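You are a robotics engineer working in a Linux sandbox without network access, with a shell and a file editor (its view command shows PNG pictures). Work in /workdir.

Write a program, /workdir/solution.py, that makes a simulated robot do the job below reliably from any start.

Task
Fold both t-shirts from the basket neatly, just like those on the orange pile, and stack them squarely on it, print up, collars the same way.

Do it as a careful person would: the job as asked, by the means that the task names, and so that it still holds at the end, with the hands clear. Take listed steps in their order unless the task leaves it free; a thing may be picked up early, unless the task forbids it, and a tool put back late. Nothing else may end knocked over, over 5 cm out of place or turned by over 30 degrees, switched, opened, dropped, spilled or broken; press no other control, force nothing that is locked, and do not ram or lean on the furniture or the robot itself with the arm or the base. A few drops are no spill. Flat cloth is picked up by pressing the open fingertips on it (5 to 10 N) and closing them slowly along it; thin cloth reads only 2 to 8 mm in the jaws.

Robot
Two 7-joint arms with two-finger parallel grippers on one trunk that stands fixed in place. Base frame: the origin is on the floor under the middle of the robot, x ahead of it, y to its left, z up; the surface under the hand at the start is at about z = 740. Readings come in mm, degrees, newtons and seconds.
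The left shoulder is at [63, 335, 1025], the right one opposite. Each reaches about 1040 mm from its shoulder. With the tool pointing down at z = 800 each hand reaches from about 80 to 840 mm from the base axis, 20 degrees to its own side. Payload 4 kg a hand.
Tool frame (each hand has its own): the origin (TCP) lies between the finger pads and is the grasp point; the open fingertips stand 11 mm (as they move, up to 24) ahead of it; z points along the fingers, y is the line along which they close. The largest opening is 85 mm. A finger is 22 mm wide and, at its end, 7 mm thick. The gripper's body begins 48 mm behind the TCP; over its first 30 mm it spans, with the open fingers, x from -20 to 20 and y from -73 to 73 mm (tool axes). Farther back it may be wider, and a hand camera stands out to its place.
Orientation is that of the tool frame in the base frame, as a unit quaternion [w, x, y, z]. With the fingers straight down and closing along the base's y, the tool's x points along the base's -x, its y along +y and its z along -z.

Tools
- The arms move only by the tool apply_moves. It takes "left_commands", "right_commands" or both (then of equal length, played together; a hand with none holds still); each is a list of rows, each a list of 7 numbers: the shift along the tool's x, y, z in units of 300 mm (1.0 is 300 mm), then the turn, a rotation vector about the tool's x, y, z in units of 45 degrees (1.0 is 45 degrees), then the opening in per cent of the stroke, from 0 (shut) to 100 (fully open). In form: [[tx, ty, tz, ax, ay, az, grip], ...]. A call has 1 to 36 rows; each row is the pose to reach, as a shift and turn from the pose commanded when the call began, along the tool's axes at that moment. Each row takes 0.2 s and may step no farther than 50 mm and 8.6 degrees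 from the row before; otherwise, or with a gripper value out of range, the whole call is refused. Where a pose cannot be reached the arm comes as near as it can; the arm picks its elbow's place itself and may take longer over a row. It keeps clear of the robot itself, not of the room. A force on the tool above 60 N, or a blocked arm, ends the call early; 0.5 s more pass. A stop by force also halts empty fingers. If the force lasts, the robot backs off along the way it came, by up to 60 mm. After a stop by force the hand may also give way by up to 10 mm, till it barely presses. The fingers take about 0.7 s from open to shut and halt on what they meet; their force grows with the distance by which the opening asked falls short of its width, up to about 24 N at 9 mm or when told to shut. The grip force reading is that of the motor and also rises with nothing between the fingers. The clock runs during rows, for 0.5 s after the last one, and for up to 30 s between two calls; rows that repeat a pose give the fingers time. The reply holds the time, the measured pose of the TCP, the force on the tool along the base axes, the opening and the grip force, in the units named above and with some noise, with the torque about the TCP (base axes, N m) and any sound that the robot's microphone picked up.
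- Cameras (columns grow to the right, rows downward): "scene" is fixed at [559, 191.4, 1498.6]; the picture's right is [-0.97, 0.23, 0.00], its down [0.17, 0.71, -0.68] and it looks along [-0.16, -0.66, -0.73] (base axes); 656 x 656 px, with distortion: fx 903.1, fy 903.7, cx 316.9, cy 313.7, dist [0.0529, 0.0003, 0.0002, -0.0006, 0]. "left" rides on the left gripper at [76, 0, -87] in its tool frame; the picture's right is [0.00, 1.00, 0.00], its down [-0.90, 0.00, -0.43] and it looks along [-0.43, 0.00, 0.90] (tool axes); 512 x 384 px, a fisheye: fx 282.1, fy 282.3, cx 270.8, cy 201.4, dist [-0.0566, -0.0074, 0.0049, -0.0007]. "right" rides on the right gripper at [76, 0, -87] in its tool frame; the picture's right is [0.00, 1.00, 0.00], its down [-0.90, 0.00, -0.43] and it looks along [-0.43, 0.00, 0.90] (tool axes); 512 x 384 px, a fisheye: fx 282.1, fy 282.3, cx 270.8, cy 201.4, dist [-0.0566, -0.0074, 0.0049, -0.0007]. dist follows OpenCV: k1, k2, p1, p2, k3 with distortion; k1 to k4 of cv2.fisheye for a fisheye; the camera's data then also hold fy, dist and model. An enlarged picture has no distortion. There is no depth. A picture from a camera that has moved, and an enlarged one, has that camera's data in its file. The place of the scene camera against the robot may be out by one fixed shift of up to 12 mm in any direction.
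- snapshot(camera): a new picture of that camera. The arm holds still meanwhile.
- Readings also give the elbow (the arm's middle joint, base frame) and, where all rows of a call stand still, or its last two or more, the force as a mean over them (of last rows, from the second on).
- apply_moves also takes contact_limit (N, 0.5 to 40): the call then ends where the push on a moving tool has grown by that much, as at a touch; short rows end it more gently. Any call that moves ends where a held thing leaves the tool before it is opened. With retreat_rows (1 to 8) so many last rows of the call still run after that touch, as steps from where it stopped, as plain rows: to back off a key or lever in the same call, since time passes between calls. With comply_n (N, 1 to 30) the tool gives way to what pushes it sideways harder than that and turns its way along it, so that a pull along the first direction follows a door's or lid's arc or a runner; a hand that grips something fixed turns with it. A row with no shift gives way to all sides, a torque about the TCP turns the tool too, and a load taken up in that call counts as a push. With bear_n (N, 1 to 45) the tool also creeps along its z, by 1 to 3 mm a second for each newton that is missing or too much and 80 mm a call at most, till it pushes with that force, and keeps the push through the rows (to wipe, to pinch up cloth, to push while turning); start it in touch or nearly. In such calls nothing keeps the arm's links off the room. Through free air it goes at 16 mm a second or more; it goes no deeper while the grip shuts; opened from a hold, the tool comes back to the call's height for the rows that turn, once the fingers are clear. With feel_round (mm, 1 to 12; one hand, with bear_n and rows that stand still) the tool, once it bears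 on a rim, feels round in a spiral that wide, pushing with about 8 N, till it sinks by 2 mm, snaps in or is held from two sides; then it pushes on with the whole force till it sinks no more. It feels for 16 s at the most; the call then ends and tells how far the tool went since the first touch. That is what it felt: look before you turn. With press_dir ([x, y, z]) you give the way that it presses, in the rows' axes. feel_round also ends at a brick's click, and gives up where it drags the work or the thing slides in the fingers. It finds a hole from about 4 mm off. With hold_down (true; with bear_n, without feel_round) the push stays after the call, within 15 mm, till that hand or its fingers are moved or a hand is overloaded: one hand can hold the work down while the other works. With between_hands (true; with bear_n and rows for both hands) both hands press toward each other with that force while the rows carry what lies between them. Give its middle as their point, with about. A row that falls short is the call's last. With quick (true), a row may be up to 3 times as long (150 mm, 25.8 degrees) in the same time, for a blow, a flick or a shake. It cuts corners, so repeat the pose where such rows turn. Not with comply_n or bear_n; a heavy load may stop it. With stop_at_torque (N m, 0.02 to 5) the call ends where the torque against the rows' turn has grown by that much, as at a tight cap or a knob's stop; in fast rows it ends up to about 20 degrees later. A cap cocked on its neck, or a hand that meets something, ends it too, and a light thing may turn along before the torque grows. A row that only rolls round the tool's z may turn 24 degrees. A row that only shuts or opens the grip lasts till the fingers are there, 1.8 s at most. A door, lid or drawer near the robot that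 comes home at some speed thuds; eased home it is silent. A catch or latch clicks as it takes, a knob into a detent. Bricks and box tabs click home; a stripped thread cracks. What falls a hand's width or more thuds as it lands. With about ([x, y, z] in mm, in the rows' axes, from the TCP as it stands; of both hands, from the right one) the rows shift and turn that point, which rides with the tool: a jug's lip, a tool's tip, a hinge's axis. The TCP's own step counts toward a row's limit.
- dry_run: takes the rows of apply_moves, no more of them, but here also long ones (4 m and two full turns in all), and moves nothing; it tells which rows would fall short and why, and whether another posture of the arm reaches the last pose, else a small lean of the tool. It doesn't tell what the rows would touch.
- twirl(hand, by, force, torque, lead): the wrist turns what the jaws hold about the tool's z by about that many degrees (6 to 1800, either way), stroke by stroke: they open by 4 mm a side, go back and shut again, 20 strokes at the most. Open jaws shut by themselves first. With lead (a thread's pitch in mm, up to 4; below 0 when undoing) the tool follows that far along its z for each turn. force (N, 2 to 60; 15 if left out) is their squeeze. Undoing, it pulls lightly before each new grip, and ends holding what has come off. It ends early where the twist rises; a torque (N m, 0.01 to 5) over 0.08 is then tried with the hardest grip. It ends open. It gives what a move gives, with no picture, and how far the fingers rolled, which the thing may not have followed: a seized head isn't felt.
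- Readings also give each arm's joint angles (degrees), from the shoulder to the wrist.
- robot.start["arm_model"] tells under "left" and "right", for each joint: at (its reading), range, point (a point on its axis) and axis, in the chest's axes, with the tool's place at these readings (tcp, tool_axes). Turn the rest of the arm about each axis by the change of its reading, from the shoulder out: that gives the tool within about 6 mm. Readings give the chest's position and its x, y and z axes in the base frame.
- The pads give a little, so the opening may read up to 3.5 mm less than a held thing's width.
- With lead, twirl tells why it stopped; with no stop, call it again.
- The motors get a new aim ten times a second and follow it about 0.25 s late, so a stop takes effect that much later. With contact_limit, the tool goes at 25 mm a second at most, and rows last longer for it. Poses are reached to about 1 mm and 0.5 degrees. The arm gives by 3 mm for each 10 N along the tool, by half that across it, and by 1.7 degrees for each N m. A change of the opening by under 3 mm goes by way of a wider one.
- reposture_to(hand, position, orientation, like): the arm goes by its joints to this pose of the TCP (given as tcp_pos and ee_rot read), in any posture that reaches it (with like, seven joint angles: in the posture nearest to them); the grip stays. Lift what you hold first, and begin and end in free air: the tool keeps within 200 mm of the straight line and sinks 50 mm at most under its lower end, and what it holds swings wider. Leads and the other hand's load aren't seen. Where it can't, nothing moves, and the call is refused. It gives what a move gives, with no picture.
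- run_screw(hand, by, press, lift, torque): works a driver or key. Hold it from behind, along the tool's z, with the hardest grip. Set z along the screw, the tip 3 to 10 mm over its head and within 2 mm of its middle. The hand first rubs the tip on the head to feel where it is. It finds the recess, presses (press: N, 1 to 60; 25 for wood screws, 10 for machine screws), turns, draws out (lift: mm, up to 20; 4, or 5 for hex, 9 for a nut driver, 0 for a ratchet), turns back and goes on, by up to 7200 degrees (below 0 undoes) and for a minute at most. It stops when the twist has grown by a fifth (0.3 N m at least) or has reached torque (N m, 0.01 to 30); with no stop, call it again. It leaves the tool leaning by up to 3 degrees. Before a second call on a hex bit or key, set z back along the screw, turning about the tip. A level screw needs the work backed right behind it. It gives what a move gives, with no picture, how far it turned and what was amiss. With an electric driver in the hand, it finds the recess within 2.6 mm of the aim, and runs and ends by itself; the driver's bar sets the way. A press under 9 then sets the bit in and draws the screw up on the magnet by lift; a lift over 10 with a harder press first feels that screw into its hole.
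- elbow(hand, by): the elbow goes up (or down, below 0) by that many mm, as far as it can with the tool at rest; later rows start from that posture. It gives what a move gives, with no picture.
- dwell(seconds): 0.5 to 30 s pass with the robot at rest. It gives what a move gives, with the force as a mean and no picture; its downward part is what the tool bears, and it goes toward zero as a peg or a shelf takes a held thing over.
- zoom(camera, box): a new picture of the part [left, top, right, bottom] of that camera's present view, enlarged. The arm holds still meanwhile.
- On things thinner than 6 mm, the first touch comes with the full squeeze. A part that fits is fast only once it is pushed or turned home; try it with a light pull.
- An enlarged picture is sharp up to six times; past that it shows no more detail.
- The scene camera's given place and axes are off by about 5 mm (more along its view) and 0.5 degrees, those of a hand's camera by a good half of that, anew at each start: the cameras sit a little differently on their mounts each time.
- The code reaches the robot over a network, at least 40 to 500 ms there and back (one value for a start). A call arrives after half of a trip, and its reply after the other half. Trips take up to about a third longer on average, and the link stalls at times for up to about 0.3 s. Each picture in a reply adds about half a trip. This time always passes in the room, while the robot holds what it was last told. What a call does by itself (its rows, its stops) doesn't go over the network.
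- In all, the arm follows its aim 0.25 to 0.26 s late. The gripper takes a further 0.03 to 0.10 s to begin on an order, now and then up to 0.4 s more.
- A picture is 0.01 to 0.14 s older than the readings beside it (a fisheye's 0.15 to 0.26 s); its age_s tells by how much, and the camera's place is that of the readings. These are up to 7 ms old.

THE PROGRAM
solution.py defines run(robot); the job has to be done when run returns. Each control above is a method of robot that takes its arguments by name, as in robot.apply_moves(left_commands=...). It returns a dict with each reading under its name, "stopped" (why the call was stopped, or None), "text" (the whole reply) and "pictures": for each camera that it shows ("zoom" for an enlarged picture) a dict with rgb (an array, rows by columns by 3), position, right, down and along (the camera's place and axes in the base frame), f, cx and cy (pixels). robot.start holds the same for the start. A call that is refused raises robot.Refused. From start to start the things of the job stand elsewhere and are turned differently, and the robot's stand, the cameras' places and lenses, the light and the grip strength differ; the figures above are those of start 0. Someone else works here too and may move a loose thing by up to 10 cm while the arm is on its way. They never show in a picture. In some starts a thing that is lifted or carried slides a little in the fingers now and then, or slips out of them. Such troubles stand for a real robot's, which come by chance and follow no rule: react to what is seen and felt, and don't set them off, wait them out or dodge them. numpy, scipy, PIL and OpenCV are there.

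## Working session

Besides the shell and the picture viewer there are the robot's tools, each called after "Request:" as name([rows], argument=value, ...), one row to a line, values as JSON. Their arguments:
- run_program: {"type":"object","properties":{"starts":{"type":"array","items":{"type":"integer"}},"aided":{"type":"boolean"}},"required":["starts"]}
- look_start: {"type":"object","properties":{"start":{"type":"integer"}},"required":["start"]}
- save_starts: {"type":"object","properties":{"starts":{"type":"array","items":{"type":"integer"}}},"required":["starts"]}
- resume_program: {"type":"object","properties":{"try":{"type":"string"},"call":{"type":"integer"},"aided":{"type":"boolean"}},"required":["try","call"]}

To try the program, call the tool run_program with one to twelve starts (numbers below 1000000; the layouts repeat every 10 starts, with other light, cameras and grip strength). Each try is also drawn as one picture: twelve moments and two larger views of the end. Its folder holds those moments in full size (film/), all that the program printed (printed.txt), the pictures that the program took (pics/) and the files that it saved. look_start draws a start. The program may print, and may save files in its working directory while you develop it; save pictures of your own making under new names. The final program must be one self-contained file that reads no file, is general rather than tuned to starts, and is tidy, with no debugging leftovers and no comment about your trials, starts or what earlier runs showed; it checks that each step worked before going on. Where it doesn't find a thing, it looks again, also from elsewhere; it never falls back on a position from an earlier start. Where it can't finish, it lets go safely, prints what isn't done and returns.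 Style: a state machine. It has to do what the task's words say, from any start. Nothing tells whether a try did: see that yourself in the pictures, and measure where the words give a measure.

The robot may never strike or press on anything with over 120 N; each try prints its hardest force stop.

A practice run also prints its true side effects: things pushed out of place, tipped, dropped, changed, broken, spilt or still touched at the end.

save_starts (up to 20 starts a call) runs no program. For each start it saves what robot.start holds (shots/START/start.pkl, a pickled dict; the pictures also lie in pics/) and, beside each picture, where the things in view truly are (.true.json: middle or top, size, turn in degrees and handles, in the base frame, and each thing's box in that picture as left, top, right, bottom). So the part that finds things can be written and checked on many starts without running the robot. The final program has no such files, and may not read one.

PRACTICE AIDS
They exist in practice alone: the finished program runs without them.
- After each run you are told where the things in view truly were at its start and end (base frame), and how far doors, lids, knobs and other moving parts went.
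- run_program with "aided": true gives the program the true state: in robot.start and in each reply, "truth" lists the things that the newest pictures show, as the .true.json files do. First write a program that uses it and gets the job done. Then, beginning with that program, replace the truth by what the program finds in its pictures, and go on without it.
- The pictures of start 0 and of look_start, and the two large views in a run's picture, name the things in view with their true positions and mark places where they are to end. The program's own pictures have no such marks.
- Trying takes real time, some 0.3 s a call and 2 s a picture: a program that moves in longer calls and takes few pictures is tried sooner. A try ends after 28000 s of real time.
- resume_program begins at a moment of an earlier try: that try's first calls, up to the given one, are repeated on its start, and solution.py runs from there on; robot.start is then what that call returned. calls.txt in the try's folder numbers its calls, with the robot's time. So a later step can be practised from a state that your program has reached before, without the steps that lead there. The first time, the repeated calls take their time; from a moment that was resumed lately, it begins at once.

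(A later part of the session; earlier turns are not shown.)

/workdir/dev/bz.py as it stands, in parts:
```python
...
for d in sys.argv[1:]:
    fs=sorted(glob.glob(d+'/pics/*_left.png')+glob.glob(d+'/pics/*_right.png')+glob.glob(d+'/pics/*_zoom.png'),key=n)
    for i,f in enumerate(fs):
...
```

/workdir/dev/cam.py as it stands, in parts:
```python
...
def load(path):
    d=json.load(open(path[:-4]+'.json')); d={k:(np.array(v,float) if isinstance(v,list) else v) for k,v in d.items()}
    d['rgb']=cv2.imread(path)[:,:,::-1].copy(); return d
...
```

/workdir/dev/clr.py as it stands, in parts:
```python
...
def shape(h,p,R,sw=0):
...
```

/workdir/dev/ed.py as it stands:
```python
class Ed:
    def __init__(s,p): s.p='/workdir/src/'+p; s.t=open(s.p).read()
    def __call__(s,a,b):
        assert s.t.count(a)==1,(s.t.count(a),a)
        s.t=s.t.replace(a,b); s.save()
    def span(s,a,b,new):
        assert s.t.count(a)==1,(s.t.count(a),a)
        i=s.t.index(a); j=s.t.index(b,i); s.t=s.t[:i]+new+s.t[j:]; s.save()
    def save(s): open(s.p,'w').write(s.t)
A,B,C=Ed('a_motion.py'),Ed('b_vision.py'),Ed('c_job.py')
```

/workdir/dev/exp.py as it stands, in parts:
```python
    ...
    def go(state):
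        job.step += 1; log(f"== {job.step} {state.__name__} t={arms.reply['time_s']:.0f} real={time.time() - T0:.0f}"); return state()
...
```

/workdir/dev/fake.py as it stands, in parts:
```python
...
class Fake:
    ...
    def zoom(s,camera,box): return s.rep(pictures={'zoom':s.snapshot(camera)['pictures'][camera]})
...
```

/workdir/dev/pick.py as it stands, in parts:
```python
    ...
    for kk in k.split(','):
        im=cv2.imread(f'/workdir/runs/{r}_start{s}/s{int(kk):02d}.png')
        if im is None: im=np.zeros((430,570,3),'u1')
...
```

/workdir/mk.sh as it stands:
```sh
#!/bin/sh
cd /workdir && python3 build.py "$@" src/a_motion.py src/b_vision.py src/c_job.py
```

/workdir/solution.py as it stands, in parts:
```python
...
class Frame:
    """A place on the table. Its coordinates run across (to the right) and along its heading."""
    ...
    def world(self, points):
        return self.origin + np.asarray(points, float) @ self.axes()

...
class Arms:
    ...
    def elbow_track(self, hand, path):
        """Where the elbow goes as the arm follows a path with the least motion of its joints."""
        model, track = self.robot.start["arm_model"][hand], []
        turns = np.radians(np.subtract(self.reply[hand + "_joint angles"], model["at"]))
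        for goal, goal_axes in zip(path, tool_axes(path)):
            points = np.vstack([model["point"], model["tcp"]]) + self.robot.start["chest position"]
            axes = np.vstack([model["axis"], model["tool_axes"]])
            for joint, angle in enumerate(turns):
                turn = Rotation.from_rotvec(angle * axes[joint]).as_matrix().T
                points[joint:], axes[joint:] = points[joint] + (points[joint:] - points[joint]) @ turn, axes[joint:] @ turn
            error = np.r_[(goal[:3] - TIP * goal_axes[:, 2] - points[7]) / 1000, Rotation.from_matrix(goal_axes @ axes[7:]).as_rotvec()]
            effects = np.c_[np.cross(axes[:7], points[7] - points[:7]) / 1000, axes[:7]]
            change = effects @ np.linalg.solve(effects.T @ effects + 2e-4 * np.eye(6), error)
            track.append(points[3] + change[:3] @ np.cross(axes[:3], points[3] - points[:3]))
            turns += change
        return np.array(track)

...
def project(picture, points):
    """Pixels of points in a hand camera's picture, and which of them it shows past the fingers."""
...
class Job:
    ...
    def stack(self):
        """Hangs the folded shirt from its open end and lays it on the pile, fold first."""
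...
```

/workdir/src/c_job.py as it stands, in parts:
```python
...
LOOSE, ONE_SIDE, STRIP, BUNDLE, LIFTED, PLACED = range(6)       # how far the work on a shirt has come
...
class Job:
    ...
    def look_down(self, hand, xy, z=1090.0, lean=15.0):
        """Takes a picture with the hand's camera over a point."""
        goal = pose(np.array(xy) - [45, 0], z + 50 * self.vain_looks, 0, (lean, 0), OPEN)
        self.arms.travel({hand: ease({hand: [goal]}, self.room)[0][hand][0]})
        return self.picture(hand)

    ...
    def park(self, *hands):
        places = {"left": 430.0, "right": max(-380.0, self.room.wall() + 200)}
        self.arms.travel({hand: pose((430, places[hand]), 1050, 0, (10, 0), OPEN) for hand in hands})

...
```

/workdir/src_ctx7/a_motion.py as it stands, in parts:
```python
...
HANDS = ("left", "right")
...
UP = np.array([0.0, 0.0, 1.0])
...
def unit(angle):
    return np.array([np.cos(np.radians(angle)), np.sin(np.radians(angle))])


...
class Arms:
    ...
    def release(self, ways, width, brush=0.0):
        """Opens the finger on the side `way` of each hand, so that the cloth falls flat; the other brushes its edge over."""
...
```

View /workdir/view/a.png

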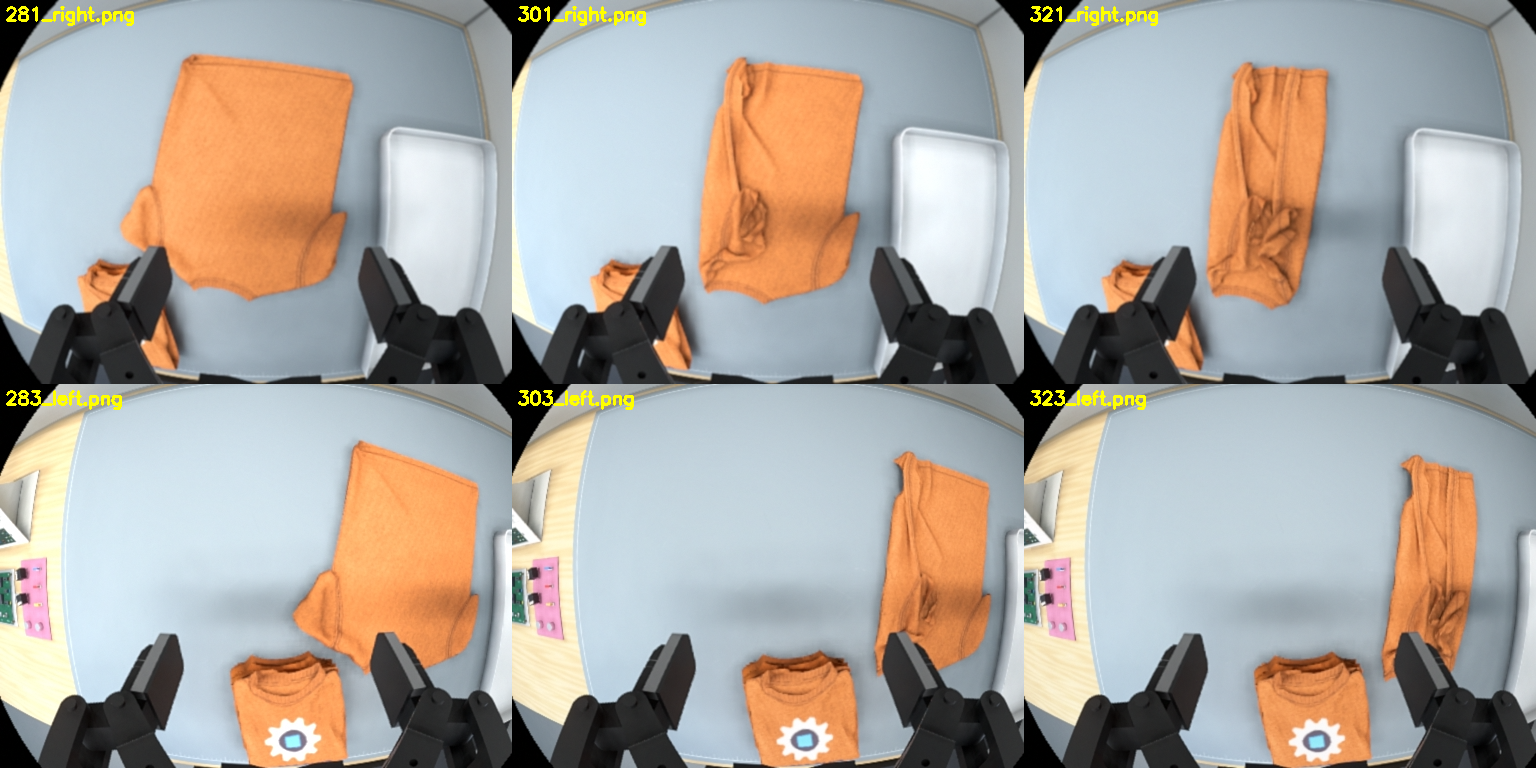

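```bash
cd /workdir && cat dev/bz.py; cat > dev/end.py <<'E'
"""end.py rundirs : for each try the pile after each stacking, as the left hand's camera saw it (works for the final build)."""
import sys,cv2,numpy as np,glob,json,os
sys.path.insert(0,'/workdir')
import solution as S
P={0:(386,256,24),1:(521,285,22),2:(520,342,21),3:(423,188,-3),4:(490,315,2),5:(407,216,20),6:(457,284,15),7:(354,250,6),8:(517,270,11),9:(555,379,16)}
def pic(f):
    d=json.load(open(f[:-4]+'.json')); d['rgb']=cv2.imread(f)[...,::-1]
    for k in ('position','right','down','along'): d[k]=np.array(d[k],float)
    return d
def rect(p,fr,z,half=150):
    g=np.stack(np.meshgrid(np.arange(-half,half),np.arange(half,-half,-1)),-1)
    px,_=S.project(p,np.dstack([fr.world(g),np.full(g.shape[:2],z)]))
    im=cv2.remap(np.ascontiguousarray(p['rgb'][...,::-1]),px.astype('f4'),None,cv2.INTER_CUBIC)
    for sx in (-1,1):
        for sy in (-1,1): cv2.drawMarker(im,(half+sx*89,half+sy*106),(0,255,0),cv2.MARKER_CROSS,9)
    return im
ims=[]
for d in sys.argv[1:]:
    n=int(d.split('start')[1]); x,y,a=P[n%10]; fr=S.Frame(np.array([x,y],float),a)
    fs=sorted(glob.glob(d+'/pics/*_left.png'),key=lambda f:int(os.path.basename(f).split('_')[0]))
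    js=[json.load(open(f[:-4]+'.json')) for f in fs]
    over=[np.hypot(*(np.array(j['position'][:2])-(x,y)))<60 and j['position'][2]>1190 and j['position'][2]<1240 for j in js]
    glance=[np.hypot(*(np.array(j['position'][:2])-(x,y)))<260 and j['position'][2]<1175 and j['position'][2]>1050 for j in js]
    for i in range(1,len(fs)):
        if over[i] and glance[i-1]:
            im=rect(pic(fs[i]),fr,805+(22 if i==len(fs)-1 else 0)); cv2.putText(im,f"{n} {os.path.basename(fs[i])[:3]}",(3,14),0,.5,(0,255,255)); ims.append(im)
N=int(os.environ.get('N',6))
while len(ims)%N: ims.append(ims[0]*0)
cv2.imwrite('/workdir/view/a.png',np.vstack([np.hstack(ims[i:i+N]) for i in range(0,len(ims),N)]))
E
ls runs/029_start108/pics | tail -8; cat runs/029_start108/pics/$(ls runs/029_start108/pics | grep left.json | tail -1)| tr -d ' \n' | cut -c1-500; python3 dev/end.py runs/029_start* runs/028_start*
```

```text
#!/usr/bin/env python3
"""bz.py rundirs.. : the close look before each stack and the zoom after it"""
import sys,glob,os,cv2,numpy as np
out=[]
n=lambda f:int(os.path.basename(f).split('_')[0])
for d in sys.argv[1:]:
    fs=sorted(glob.glob(d+'/pics/*_left.png')+glob.glob(d+'/pics/*_right.png')+glob.glob(d+'/pics/*_zoom.png'),key=n)
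    for i,f in enumerate(fs):
        if 'zoom' in f and i>5:
            a=cv2.imread(fs[i-4]); z=cv2.imread(f)
            m=((a[...,2].astype(int)-a[...,0])>70).astype('u1'); m[:,:150]=0; m[:,390:]=0; m[290:]=0
            k,l,s,c=cv2.connectedComponentsWithStats(m); j=1+s[1:,4].argmax()
            a=cv2.resize(cv2.getRectSubPix(a,(190,190),tuple(map(float,c[j]))),(310,310),interpolation=cv2.INTER_CUBIC)
            h=z.shape[0]; z=cv2.resize(z[int(h*.2):int(h*.96),int(h*.12):int(h*.88)],(310,310),interpolation=cv2.INTER_AREA)
            cv2.putText(a,d.split('start')[1]+f' {n(f)}',(3,14),0,.5,(0,255,255)); out.append(np.hstack([a,z]))
while len(out)%3: out.append(out[0]*0)
cv2.imwrite('view/a.png',np.vstack([np.hstack(out[i:i+3]) for i in range(0,len(out),3)]))
366_right.json
366_right.png
372_left.json
372_left.png
373_zoom.json
373_zoom.png
374_left.json
374_left.png
{"position":[531.3,274.0,1218.4],"right":[-0.0006,-1.0,0.0006],"down":[-0.9834,0.0007,0.1815],"along":[-0.1815,-0.0006,-0.9834],"f":282.1,"cx":270.8,"cy":201.4,"fy":282.3,"dist":[-0.0566,-0.0074,0.0049,-0.0007],"model":"fisheye","age_s":0.19}
```

View /workdir/view/a.png

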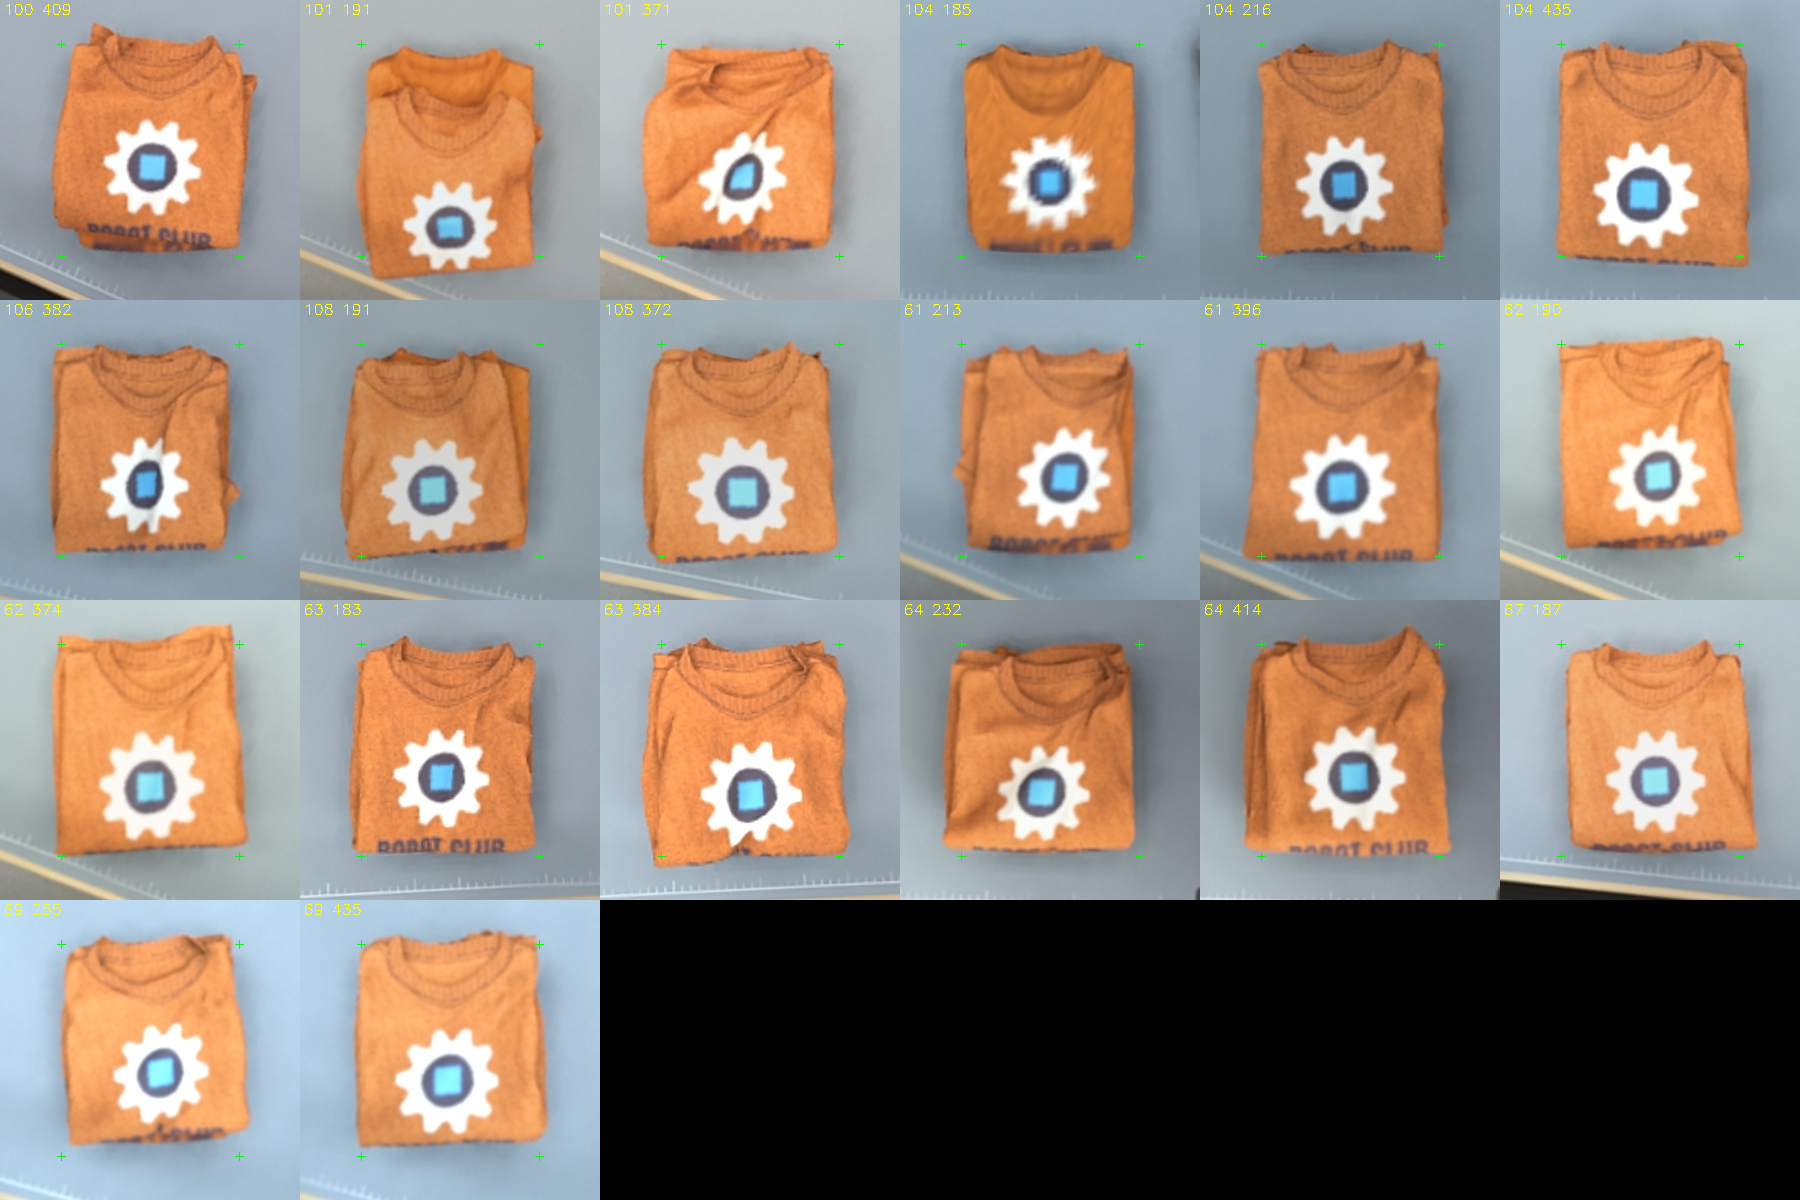

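```bash
cd /workdir && cat > dev/hv.py <<'E'
"""hv.py run:start:step ... : strip, two glance pictures and bundle, rectified to the table"""
import sys,cv2,numpy as np,glob,json,os,re
sys.path.insert(0,'/workdir')
import solution as S
def pic(f):
    d=json.load(open(f[:-4]+'.json')); d['rgb']=cv2.imread(f)[...,::-1]
    for k in ('position','right','down','along'): d[k]=np.array(d[k],float)
    return d
def rect(p,y0,z):
    X,Y=np.meshgrid(np.arange(860,220,-1.5),np.arange(y0+170,y0-170,-1.5),indexing='ij')
    px,_=S.project(p,np.dstack([X,Y,0*X+z]))
    im=cv2.remap(np.ascontiguousarray(p['rgb'][...,::-1]),px.astype('f4'),None,cv2.INTER_CUBIC)
    im[::6,im.shape[1]//2]=(0,255,0)
    return im
rows=[]
for a in sys.argv[1:]:
    r,s,k=a.split(':'); d=f'runs/{r}_start{s}'
    fs=sorted(glob.glob(d+'/pics/*_left.png')+glob.glob(d+'/pics/*_right.png'),key=lambda f:int(os.path.basename(f).split('_')[0]))
    zs=[json.load(open(f[:-4]+'.json'))['position'][2] for f in fs]
    idx=[i for i in range(len(fs)-1) if zs[i]<1050 and zs[i+1]<1050 and 'left' in fs[i]]
    i=idx[int(k)]
    b=pic(fs[i+7]); y0=b['position'][1]
    ims=[rect(pic(fs[i-2]),y0,748),rect(pic(fs[i]),y0,746),rect(pic(fs[i+1]),y0,746),rect(b,y0,755)]
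    cv2.putText(ims[0],a+f' y{y0:.0f}',(3,14),0,.5,(0,255,255)); rows.append(np.hstack(ims))
while len(rows)%2: rows.append(rows[0]*0)
cv2.imwrite('view/a.png',np.vstack([np.hstack(rows[i:i+2]) for i in range(0,len(rows),2)]))
E
python3 dev/hv.py 029:101:1 029:101:0 028:64:0 028:61:0 028:62:0 029:106:0; for r in 029_start101 028_start64 028_start61; do echo $r; awk '/^== .* fold_in_half/{p=1;print;next} /^==/{p=0} p' runs/$r/log.txt | grep -E "glance|plan| [0-9]+ rows" | sed -E 's/ err \[[^]]*\]//g; s/ F \[[^]]*\] E \[[^]]*\] d-?[0-9]*//g; s/([0-9]{2,})\.[0-9]*/\1/g; s/ +/ /g; s/\[ /[/g' | grep -vE " [23] rows" | cut -c1-200; done
```

```text
029_start101
 plan 0.1 0.1 Frame(([634 , -16]), angle=200) {'left': (([396, -35]), 186, ([456, 5., -13])), 'right': (([433, -156]), 216, ([306, -4., 13]))}
 297: 9 rows 2.5s/28 | l [396 -34 750 455 5.3 -13] o 1.8 | r [433 -154 749 305 -4.2 13] o 1.6
 301: 15 rows 3.6s/41 | l [468 -5.6 864 455 -23 -25] o 1.8 | r [516 -126 866 305 -28 5.9] o 1.6
 glance 0.97 [24 -10 ] 3.17
 303: 6 rows 2.5s/24 | l [566 54 763 455 -30 -27] o 1.8 | r [628 -59 763 305 -17 9.4] o 1.6
 306: 8 rows 3.3s/31 | l [618 72 865 455 -23 -29] o 85 | r [674 -40 878 305 -5.6 14 ] o 84
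 plan 0.4 0.4 Frame(([625, -8.7]), angle=204) {'left': (([408, -40]), 189, ([279, 8., -23])), 'right': (([440, -168]), 219, ([309, -6., 15]))}
 698: 9 rows 2.9s/33 | l [408 -40 752 279 7.6 -22] o 2.2 | r [440 -167 750 308 -5.9 14] o 2.6
 701: 15 rows 3.6s/66 | l [461 -13 867 278 -20 -31] o 2.2 | r [522 -134 867 309 -31 9.5] o 2.6
 glance 0.85 [2.5 -5. ] -4.42
 704: 6 rows 2.3s/43 | l [554 30 762 279 -26 -33] o 2.2 | r [632 -84 763 309 -18 13] o 2.6
 707: 8 rows 3.1s/49 | l [606 46 864 278 -27 -35 ] o 84 | r [676 -63 878 309 -7.4 18] o 85
028_start64
 plan 0.1 0.1 Frame(([639, 58]), angle=197) {'left': (([351, 37]), 183, ([453, 5., -12])), 'right': (([384, -95]), 213, ([303, -3., 12]))}
 400: 9 rows 2.5s/14 | l [350 37 750 453 4.6 -12 ] o 2.1 | r [382 -95 751 302 -2.9 12] o 3.3
 404: 14 rows 3.4s/23 | l [472 78 869 452 -24 -22] o 2.0 | r [519 -55 870 302 -24 8.6] o 3.3
 glance 0.78 [-10 -1.8] -0.98
 407: 6 rows 3.1s/18 | l [577 99 764 452 -31 -23] o 2.0 | r [626 -30 763 303 -16 12] o 3.3
 410: 8 rows 3.5s/20 | l [633 112 865 452 -21 -25] o 85 | r [671 -12 878 302 -5.5 17] o 84
 plan 0.1 0.1 Frame(([621, 65]), angle=194) {'left': (([325, 55]), 179, ([449, 4., -13])), 'right': (([363, -70]), 209, ([299, -3., 13]))}
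 803: 9 rows 2.5s/20 | l [324 53 749 449 3.8 -12] o 2.5 | r [362 -69 748 299 -2.8 13] o 2.7
 806: 14 rows 3.4s/32 | l [461 94 868 449 -26 -18] o 2.5 | r [494 -38 866 299 -27 11] o 2.7
 glance 0.97 [-5.3 -2. ] 1.26
 809: 6 rows 2.6s/23 | l [569 119 763 449 -31 -12] o 2.5 | r [598 -16 764 299 -22 16] o 2.7
 812: 8 rows 3.2s/27 | l [625 124 866 449 -19 -15] o 85 | r [649 -4.2 874 299 -11 21] o 85
028_start61
 plan 0.2 0.2 Frame(([636, 11 ]), angle=197) {'left': (([401, -12]), 183, ([453, 5., -18])), 'right': (([431, -108]), 213, ([303, -6., 18]))}
 348: 9 rows 2.9s/19 | l [401 -11 748 453 5.1 -17] o 2.8 | r [430 -108 750 303 -6.2 17] o 3.4
 353: 15 rows 4.3s/28 | l [478 11 865 452 -24 -27] o 2.8 | r [513 -83 866 302 -28 12] o 3.4
 glance 1.0 [-30 10 ] -1.16
 356: 6 rows 3.0s/21 | l [590 20 764 452 -28 -28] o 2.8 | r [612 -81 764 302 -20 14] o 3.4
 359: 8 rows 3.2s/19 | l [638 29 866 452 -18 -31] o 84 | r [659 -68 877 302 -10 17] o 84
 plan 0.1 0.1 Frame(([655, 18]), angle=193) {'left': (([390, 19]), 179, ([449, 4., -14])), 'right': (([420, -105]), 209, ([299, -3., 14]))}
 742: 9 rows 2.4s/24 | l [391 19 747 448 3.8 -13] o 2.2 | r [421 -104 748 298 -2.7 13] o 3.6
 745: 15 rows 3.6s/32 | l [498 46 867 448 -24 -22] o 2.2 | r [526 -81 868 298 -24 10] o 3.6
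 glance 1.0 [-18 -0.1] 0.00
 748: 6 rows 2.3s/21 | l [612 56 766 448 -25 -25] o 2.2 | r [637 -71 762 298 -17 13] o 3.6
 751: 8 rows 3.2s/28 | l [663 67 868 448 -14 -28] o 85 | r [681 -57 876 298 -5.9 17] o 84
```

View /workdir/view/a.png

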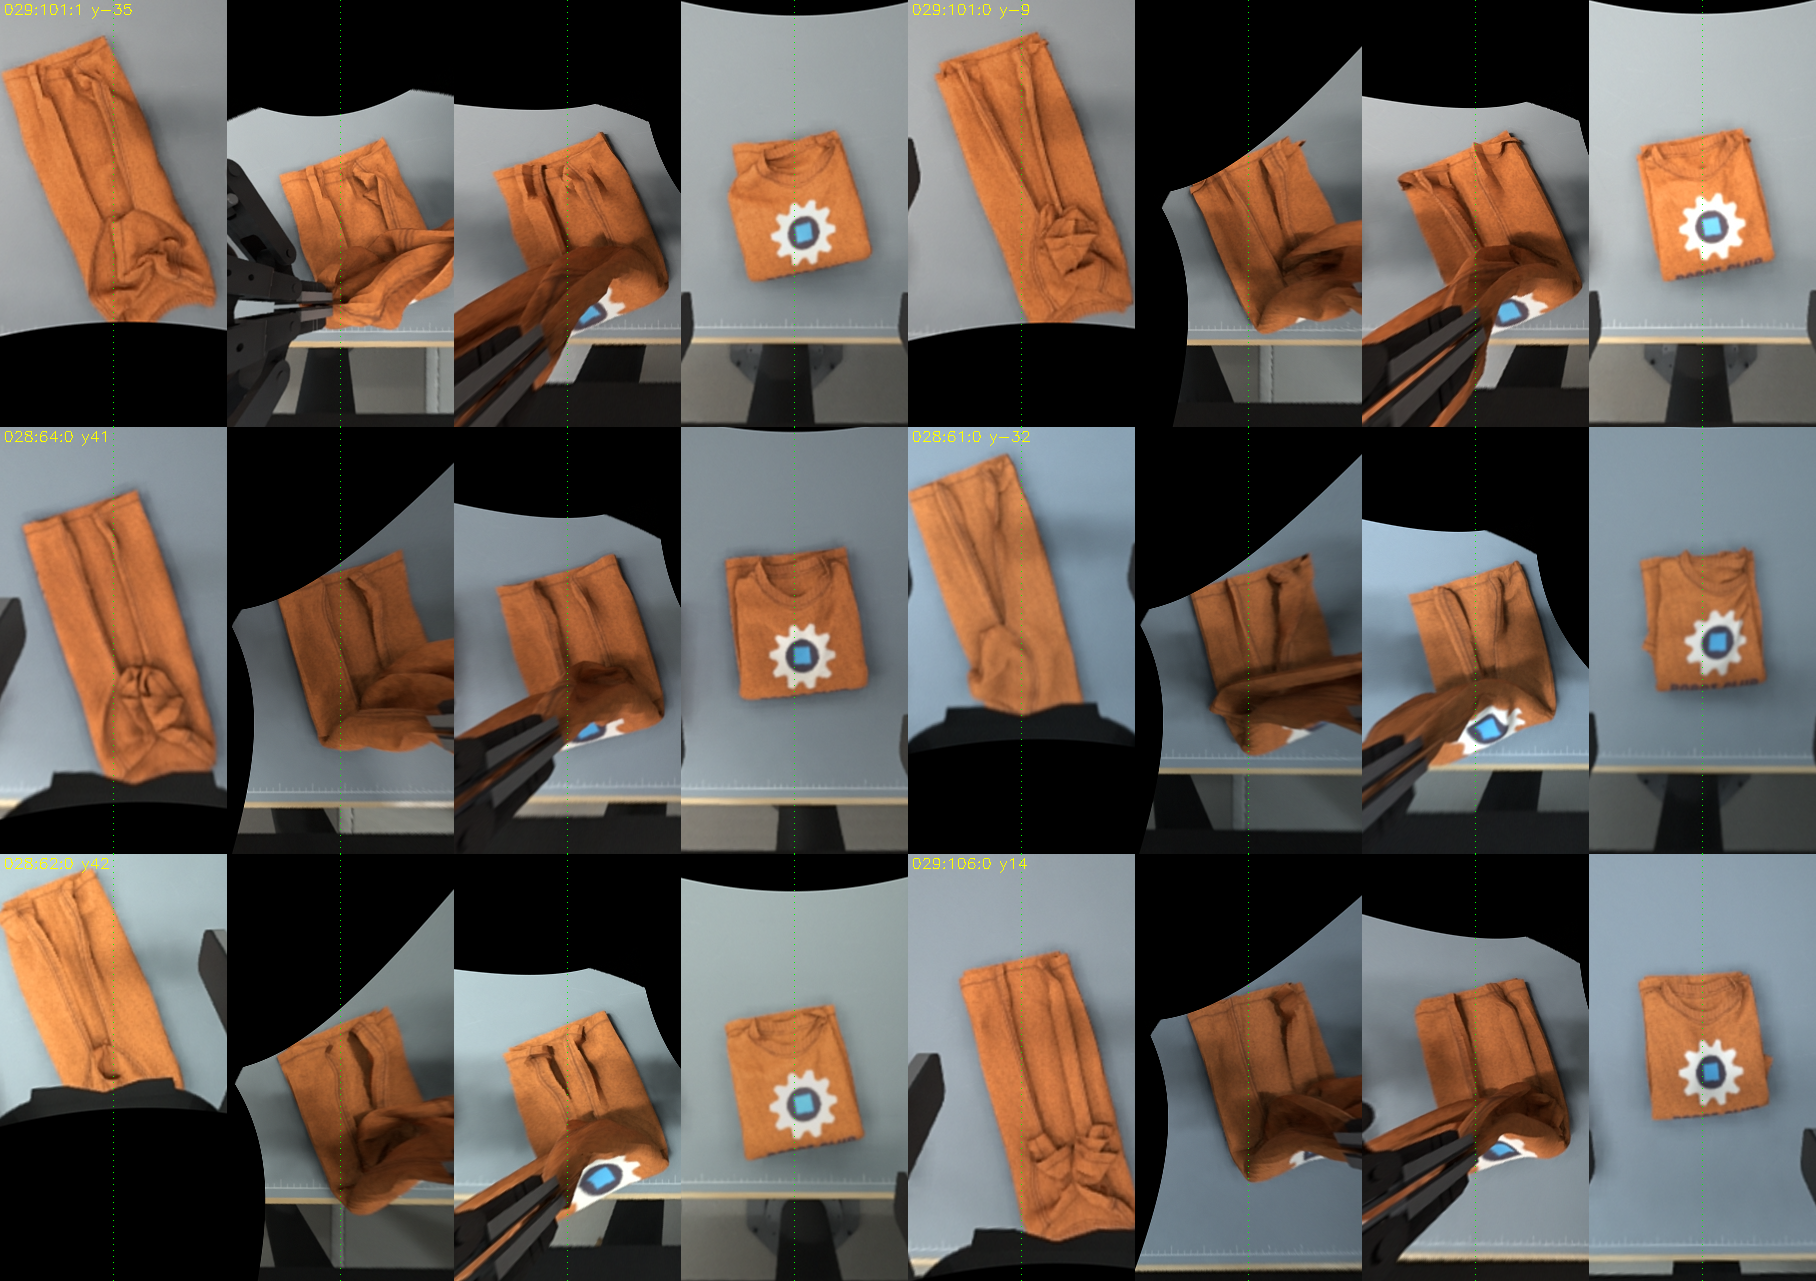

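```bash
cd /workdir && cat dev/exp.py; grep -n -E " (29[5-9]|30[0-9])\.[0-9] s" runs/029_start101/calls.txt | cut -c1-80;  grep -n -E " (34[5-9]|35[0-9])\.[0-9] s" runs/028_start61/calls.txt | cut -c1-80; grep -E "basket|pile" runs/028_start61/log.txt | head -3 | cut -c1-200
```

```text
#!/usr/bin/env python3
"""exp.py 'python body': solution.py = dev build + a run() that starts in the middle (layout of start 53)"""
import sys,os,textwrap
os.system('./mk.sh')
open('solution.py','a').write('''
def run(robot):
    job = Job(robot); room = job.room; arms = job.arms; job.step = job.seen_at = 0; TRACE.append("")
    room.basket, room.pile, room.logo, room.edge = Frame(np.array([518., -418]), 0), Frame(np.array([426.7, 189.8]), -2.1), np.array([392., 190]), 256
    def go(state):
        job.step += 1; log(f"== {job.step} {state.__name__} t={arms.reply['time_s']:.0f} real={time.time() - T0:.0f}"); return state()
'''+textwrap.indent(textwrap.dedent(sys.argv[1]),'    ')+'\n')
compile(open('solution.py').read(),'s','exec')
118:118 295.0 s apply_moves
119:119 297.5 s apply_moves
120:120 301.1 s apply_moves
121:121 301.2 s snapshot
122:122 301.3 s snapshot
123:123 303.6 s apply_moves
124:124 306.9 s apply_moves
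138:138 345.0 s apply_moves
139:139 346.0 s apply_moves
140:140 348.9 s apply_moves
141:141 353.2 s apply_moves
142:142 353.3 s snapshot
143:143 353.3 s snapshot
144:144 356.2 s apply_moves
145:145 359.4 s apply_moves
  basket 2.35 Frame(([ 604., -420.]), angle=0)
  pile [(Frame(([516.5, 285.1]), angle=21.59), ([175.6, 204.7]), ([486., 274.]))]
  basket 2.82 Frame(([ 608., -418.]), angle=0)
```

```bash
cd /workdir && PYTHONPATH=dev python3 - <<'E'
from ed import *
A("def release(self, ways, width, brush=0.0):","def release(self, ways, width, brush=0.0, sink=99.0):")
A("""            steps = [(0, 0, 0, 0), (0.2""","""            rise = UP * max(0, -aside[2] * width - sink)
            steps = [(0, 0, 0, 0), (0.2""")
A("np.r_[aside * width / 2, 0, 0, 0, width]","np.r_[aside * width / 2 + rise, 0, 0, 0, width]")
E
cat > dev/exp1.sh <<'E'
python3 dev/exp.py "
room.basket, room.pile, room.logo, room.edge = Frame(np.array([606., -420]), 0), Frame(np.array([516.5, 285.1]), 21.6), np.array([486., 274]), 340
for h in HANDS: arms.aim[h][6] = 0
way = unit(13)
$1
job.park('right')
job.look_down('left', (590, -32), 1060); robot.zoom(camera='left', box=[170, 50, 370, 250])
"
E
sh dev/exp1.sh "arms.release({h: way for h in HANDS}, 50, 22, 8)"
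```

```text
(no output)
```

Request:
resume_program(try="028_start61", call=144, aided=true)

```text
start 61: the program ran to its end; ended at 357 s after 5 calls; force stops 0; side effects: none; picture: runs/030_start61/film.png
truly, at the start (base frame, mm): orange t-shirt middle [719.0, -409.0, 770.0], its own corners (two of the hem, then the upper outer ends) [[702.0, -401.0, 745.0], [736.0, -460.0, 745.0], [757.0, -497.0, 749.0], [654.0, -336.0, 745.0]], the middle of its top edge [719.0, -524.0, 745.0], 24% lying open; orange t-shirt middle [480.0, -415.0, 766.0], its own corners (two of the hem, then the upper outer ends) [[532.0, -409.0, 749.0], [513.0, -417.0, 746.0], [444.0, -357.0, 745.0], [564.0, -494.0, 745.0]], the middle of its top edge [432.0, -459.0, 746.0], 23% lying open; shirt basket middle [605.0, -424.0, 765.0], turned -91.0 degrees; folded orange t-shirt middle [520.0, 285.0, 771.0], turned -68.0 degrees
truly, at the end (base frame, mm): orange t-shirt middle [719.0, -409.0, 770.0], its own corners (two of the hem, then the upper outer ends) [[702.0, -401.0, 745.0], [736.0, -460.0, 745.0], [757.0, -497.0, 749.0], [654.0, -336.0, 745.0]], the middle of its top edge [719.0, -524.0, 745.0], 24% lying open; orange t-shirt middle [467.0, -62.0, 757.0], its own corners (two of the hem, then the upper outer ends) [[624.0, 27.0, 757.0], [652.0, -34.0, 753.0], [393.0, -16.0, 763.0], [428.0, -128.0, 761.0]], the middle of its top edge [478.0, -118.0, 775.0], 34% lying open; shirt basket middle [605.0, -424.0, 765.0], turned -91.0 degrees; folded orange t-shirt middle [520.0, 285.0, 771.0], turned -68.0 degrees
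```

```bash
cd /workdir; cut -c1-260 runs/030_start61/log.txt; ls runs/030_start61/pics | head -20; head -3 runs/030_start61/calls.txt; tail -8 runs/030_start61/calls.txt
```

```text
  348.2: 8 rows 2.8s/19   | l [531.6  -4.2 892.   93.  -24.6 -27.6] err [-5.  -4.3 -0.3] o 84.6 F [-0.4 -0.2  1. ] E [ 398.  270. 1267.] d-1 | r [ 544.2 -103.8  883.1  -56.9  -20.5   14.8] err [-0.8 -0.4  2.8] o 84.7 F [ 0.7  0.3 -0.5] E [ 373. -253. 1295.] d-
  352.8: travel 4.6s/4 right [ 430. -380. 1050.    0.   10.    0.   85.] [ -9.   1.   0. 101.  -2.  68.  10.] [-8.3, 1.2, 1.0, 101.0, -1.7, 67.9, 10.0] 
  356.8: travel 4.0s/4 left [ 545.  -32. 1060.    0.   15.    0.   85.] [ 42.  32.   0.  58.  10.  79. -43.] [41.3, 32.4, -1.6, 57.3, 10.9, 79.5, -43.5] 
183_left.json
183_left.png
184_zoom.json
184_zoom.png
1 2.3 s apply_moves
2 12.1 s reposture_to
3 18.9 s reposture_to
142 343.2 s snapshot
143 343.3 s snapshot
144 345.4 s apply_moves
145 348.2 s apply_moves
146 352.8 s reposture_to
147 356.8 s reposture_to
148 356.8 s snapshot
149 356.9 s zoom
```

View /workdir/runs/030_start61/film.png

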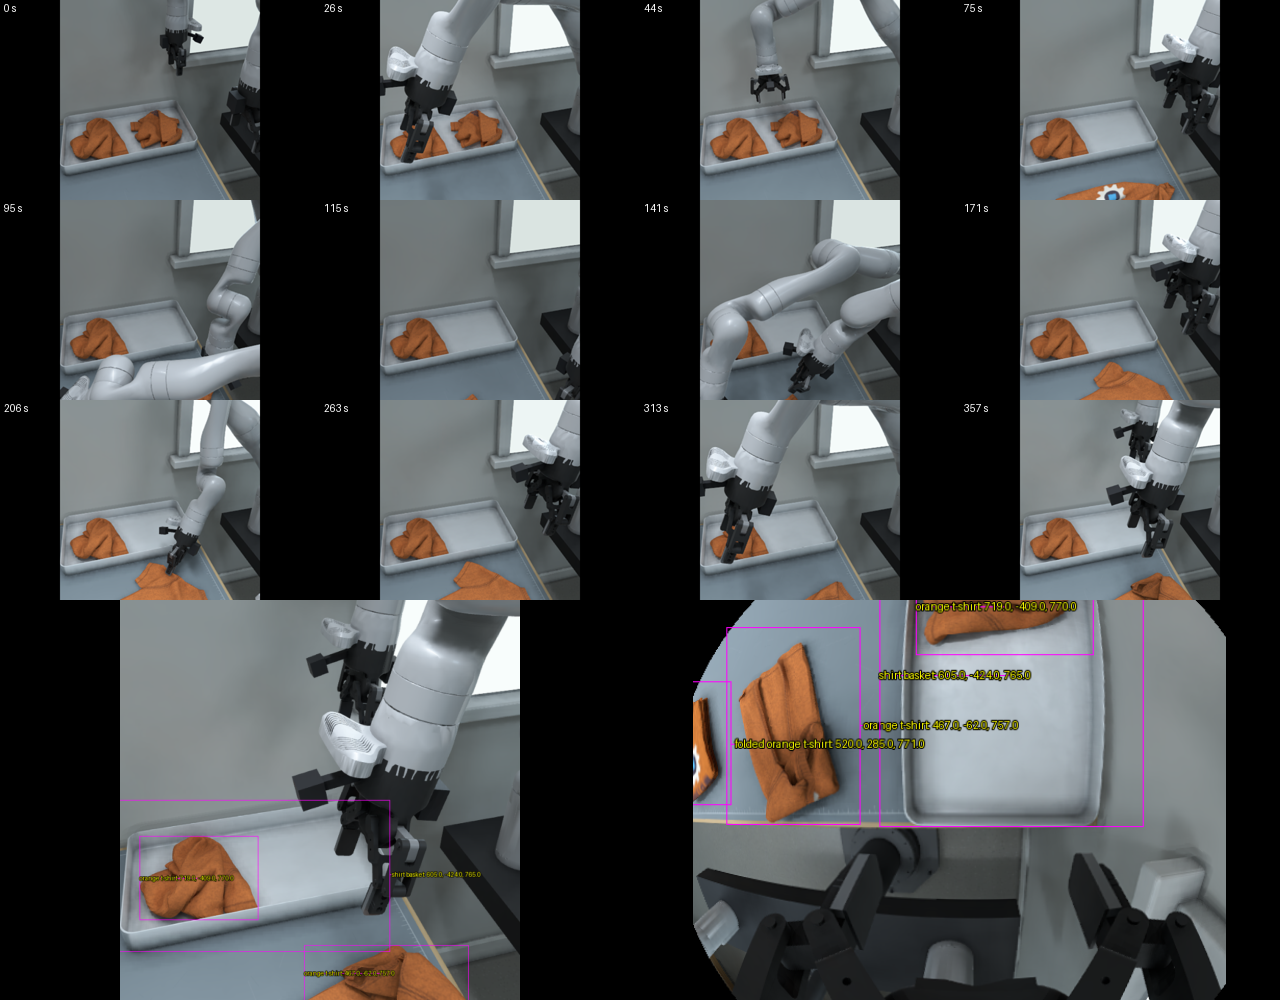

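```bash
cd /workdir && paste <(sed -n '130,145p' runs/030_start61/calls.txt) <(sed -n '130,145p' runs/028_start61/calls.txt); ls runs/030_start61; cat runs/030_start61/printed.txt; sh dev/exp1.sh "print(robot.start['text']); return"
```

```text
130 312.8 s snapshot	130 321.7 s snapshot
131 316.0 s reposture_to	131 324.9 s reposture_to
132 316.1 s snapshot	132 324.9 s snapshot
133 323.7 s reposture_to	133 332.6 s reposture_to
134 329.9 s reposture_to	134 338.8 s reposture_to
135 331.1 s apply_moves	135 340.0 s apply_moves
136 334.0 s apply_moves	136 342.9 s apply_moves
137 335.2 s apply_moves	137 344.1 s apply_moves
138 336.1 s apply_moves	138 345.0 s apply_moves
139 337.1 s apply_moves	139 346.0 s apply_moves
140 340.0 s apply_moves	140 348.9 s apply_moves
141 343.1 s apply_moves	141 353.2 s apply_moves
142 343.2 s snapshot	142 353.3 s snapshot
143 343.3 s snapshot	143 353.3 s snapshot
144 345.4 s apply_moves	144 356.2 s apply_moves
145 348.2 s apply_moves	145 359.4 s apply_moves
calls.txt
film
film.png
log.txt
pics
printed.txt
solution.py
truth.txt
```

Request:
resume_program(try="028_start61", call=144, aided=true)

```text
start 61: the program ran to its end; ended at 345 s after 0 calls; force stops 0; side effects: club shirt1 is still touched; picture: runs/031_start61/film.png
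truly, at the start (base frame, mm): orange t-shirt middle [719.0, -409.0, 770.0], its own corners (two of the hem, then the upper outer ends) [[702.0, -401.0, 745.0], [736.0, -460.0, 745.0], [757.0, -497.0, 749.0], [654.0, -336.0, 745.0]], the middle of its top edge [719.0, -524.0, 745.0], 24% lying open; orange t-shirt middle [480.0, -415.0, 766.0], its own corners (two of the hem, then the upper outer ends) [[532.0, -409.0, 749.0], [513.0, -417.0, 746.0], [444.0, -357.0, 745.0], [564.0, -494.0, 745.0]], the middle of its top edge [432.0, -459.0, 746.0], 23% lying open; shirt basket middle [605.0, -424.0, 765.0], turned -91.0 degrees; folded orange t-shirt middle [520.0, 285.0, 771.0], turned -68.0 degrees
truly, at the end (base frame, mm): orange t-shirt middle [719.0, -409.0, 770.0], its own corners (two of the hem, then the upper outer ends) [[702.0, -401.0, 745.0], [736.0, -460.0, 745.0], [757.0, -497.0, 749.0], [654.0, -336.0, 745.0]], the middle of its top edge [719.0, -524.0, 745.0], 24% lying open; orange t-shirt middle [470.0, -62.0, 757.0], its own corners (two of the hem, then the upper outer ends) [[624.0, 27.0, 756.0], [652.0, -34.0, 753.0], [400.0, -16.0, 766.0], [432.0, -128.0, 760.0]], the middle of its top edge [478.0, -124.0, 768.0], 34% lying open; folded orange t-shirt middle [520.0, 285.0, 771.0], turned -68.0 degrees; folded orange t-shirt middle [528.0, 293.0, 750.0], turned -70.0 degrees; shirt basket middle [605.0, -424.0, 765.0], turned -91.0 degrees
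time_s: 345.4
left_tcp_pos: [494.2, -1.6, 793.8]
left_ee_rot: [0.006, 0.654, 0.687, -0.317]
left_ft_force: [0.4, -0.1, -0.4]
left_ft_torque: [0.03, 0.03, 0.0]
left_opening: 0.0
left_finger_force: 17.4
left_joint angles: [11.6, 59.2, -14.9, 73.0, -23.5, 65.3, -100.7]
left_elbow: [415.8, 263.6, 1242.7]
right_tcp_pos: [504.7, -123.4, 788.9]
right_ee_rot: [-0.022, 0.858, -0.466, -0.215]
right_ft_force: [-0.8, -0.8, -0.6]
right_ft_torque: [0.0, 0.04, -0.03]
right_opening: 2.4
right_finger_force: 22.3
right_joint angles: [14.8, 52.6, 2.6, 79.4, -21.9, 67.2, -57.9]
right_elbow: [383.8, -248.5, 1279.3]
left joints allow a turn about the tool's z of: [330.0, -90.0]
right joints allow a turn about the tool's z of: [140.0, -290.0]
chest position: [-0.0, 0.0, 1024.7]
chest axes: [[1.0, 0.0, 0.0], [0.0, 1.0, 0.0], [0.0, 0.0, 1.0]]
```

```bash
cd /workdir && sed -n '100,114p' runs/029_start101/calls.txt | tr '\n' ';'; grep -E "^== [5-9] |^== 1[0-3] |strip" runs/029_start101/log.txt | head -12 | cut -c1-100
cat > dev/exp1.sh <<'E'
python3 dev/exp.py "
room.basket, room.pile, room.logo, room.edge = Frame(np.array([606., -420]), 0), Frame(np.array([516.5, 285.1]), 21.6), np.array([486., 274]), 345
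job.stage, job.shirt = STRIP, Frame(np.array([800., 60]), 200)
$1
state = go(go(job.inspect))
job.park('right')
job.look_down('left', (575, -15), 1060); robot.zoom(camera='left', box=[170, 60, 370, 260])
"
E
sh dev/exp1.sh "rel = arms.release; arms.release = lambda w, a, b: rel(w, 50, 22, 8)"
```

```text
100 242.2 s apply_moves;101 245.1 s apply_moves;102 253.5 s apply_moves;103 254.3 s apply_moves;104 258.4 s apply_moves;105 262.4 s reposture_to;106 262.4 s snapshot;107 268.0 s reposture_to;108 268.1 s snapshot;109 270.8 s reposture_to;110 270.8 s snapshot;111 273.9 s reposture_to;112 274.0 s snapshot;113 281.7 s reposture_to;114 288.8 s reposture_to;== 5 inspect t=116 real=428
== 6 spread t=131 real=448
== 7 inspect t=164 real=578
== 8 fold_first_side t=181 real=601
== 9 inspect t=210 real=730
== 10 fold_second_side t=226 real=752
== 11 inspect t=258 real=927
  strip Frame(([588. , -33.5]), angle=200.51) [170.9 428.2] 0.98
== 12 fold_in_half t=274 real=948
== 13 inspect t=307 real=1125
  strip Frame(([523.6, -22. ]), angle=203.41) [144.8 353.9] 0.77
  strip Frame(([584.8, -27.1]), angle=204.02) [175.4 420.1] 0.93
```

Request:
resume_program(try="029_start101", call=105, aided=true)

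```text
start 101: the program ran to its end; ended at 317 s after 24 calls; force stops 0; side effects: none; picture: runs/032_start101/film.png
truly, at the start (base frame, mm): orange t-shirt middle [719.0, -409.0, 770.0], its own corners (two of the hem, then the upper outer ends) [[702.0, -401.0, 745.0], [736.0, -460.0, 745.0], [757.0, -497.0, 749.0], [654.0, -336.0, 745.0]], the middle of its top edge [719.0, -524.0, 745.0], 24% lying open; orange t-shirt middle [480.0, -415.0, 766.0], its own corners (two of the hem, then the upper outer ends) [[532.0, -409.0, 749.0], [513.0, -417.0, 746.0], [444.0, -357.0, 745.0], [564.0, -494.0, 745.0]], the middle of its top edge [432.0, -459.0, 746.0], 23% lying open; shirt basket middle [605.0, -424.0, 765.0], turned -91.0 degrees; folded orange t-shirt middle [520.0, 285.0, 771.0], turned -68.0 degrees
truly, at the end (base frame, mm): orange t-shirt middle [720.0, -409.0, 770.0], its own corners (two of the hem, then the upper outer ends) [[702.0, -401.0, 745.0], [736.0, -460.0, 745.0], [757.0, -497.0, 749.0], [654.0, -336.0, 745.0]], the middle of its top edge [719.0, -524.0, 745.0], 24% lying open; orange t-shirt middle [537.0, -30.0, 755.0], its own corners (two of the hem, then the upper outer ends) [[633.0, 31.0, 758.0], [645.0, -32.0, 754.0], [508.0, -40.0, 751.0], [529.0, -35.0, 751.0]], the middle of its top edge [633.0, 4.0, 755.0], 25% lying open; shirt basket middle [605.0, -424.0, 765.0], turned -91.0 degrees; folded orange t-shirt middle [520.0, 285.0, 771.0], turned -68.0 degrees
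```

```bash
cd /workdir; grep -v travel runs/032_start101/log.txt | sed -E 's/ err \[[^]]*\]//g; s/ E \[[^]]*\] d-?[0-9]*//g; s/([0-9]{2,})\.[0-9]*/\1/g; s/ +/ /g; s/\[ /[/g' | cut -c1-200; sh dev/exp1.sh "pass"
```

```text
== 1 inspect t=262 real=729
 basket 2.46 Frame(([604, -422]), angle=0)
 strip Frame(([587, -33]), angle=200) [170 427] 0.98
== 2 fold_in_half t=274 real=750
 plan 0.2 0.2 Frame(([633, -16]), angle=200) {'left': (([396, -35]), 186, ([456, 5., -14])), 'right': (([432, -156]), 216, ([306, -4., 13]))}
 290: 3 rows 1.1s/2 | l [378 -38 808 455 5.5 -13] o 40 F [0.3 0.2 0.2] | r [415 -168 808 305 -4.7 13] o 40 F [-0.8 -0.7 0.7]
 292: 2 rows 2.9s/7 | l [377 -37 748 455 5.5 -13] o 40 F [0.4 -0.5 0.5] | r [413 -169 750 305 -4.5 13] o 41 F [0.3 0.2 0. ]
 294: 3 rows 1.2s/8 | l [377 -37 742 455 5.7 -13] o 40 F [0.1 0.1 1.8] | r [414 -167 743 305 -4.5 13] o 41 F [-1.5 -0.2 3.6]
 295: 2 rows 1.0s/8 | l [377 -37 742 455 5.5 -13] o 40 F [-0.6 1.3 7. ] | r [415 -167 743 305 -4.2 13] o 41 F [-0.9 -0.1 4.4]
 296: 2 rows 0.9s/8 | l [377 -37 742 455 5.5 -13] o 40 F [0.1 1.8 6.9] | r [415 -167 743 305 -4.1 13] o 41 F [-0.5 -0.1 5.9]
 298: 9 rows 2.4s/22 | l [394 -35 749 455 5.4 -13] o 1.9 F [0.2 -0.7 0.8] | r [431 -155 749 305 -4.3 13] o 2.5 F [0.9 0.9 0.2]
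 302: 15 rows 3.8s/32 | l [467 -4.2 867 455 -23 -26] o 1.9 F [-0.1 -0.5 -0.1] | r [516 -126 867 305 -28 6.2] o 2.5 F [1.1 -0.1 0. ]
 glance 0.97 [21 -9.3] 2.93
 304: 6 rows 2.4s/22 | l [567 54 763 455 -29 -28 ] o 1.9 F [0.8 0.1 0.1] | r [627 -63 763 305 -17 9.4] o 2.5 F [0.3 0.7 1.1]
 307: 8 rows 3.3s/28 | l [618 71 882 455 -22 -30] o 85 F [-0.2 0.3 -0.8] | r [673 -41 879 305 -5.4 13] o 85 F [-0.3 -0.6 1. ]
```

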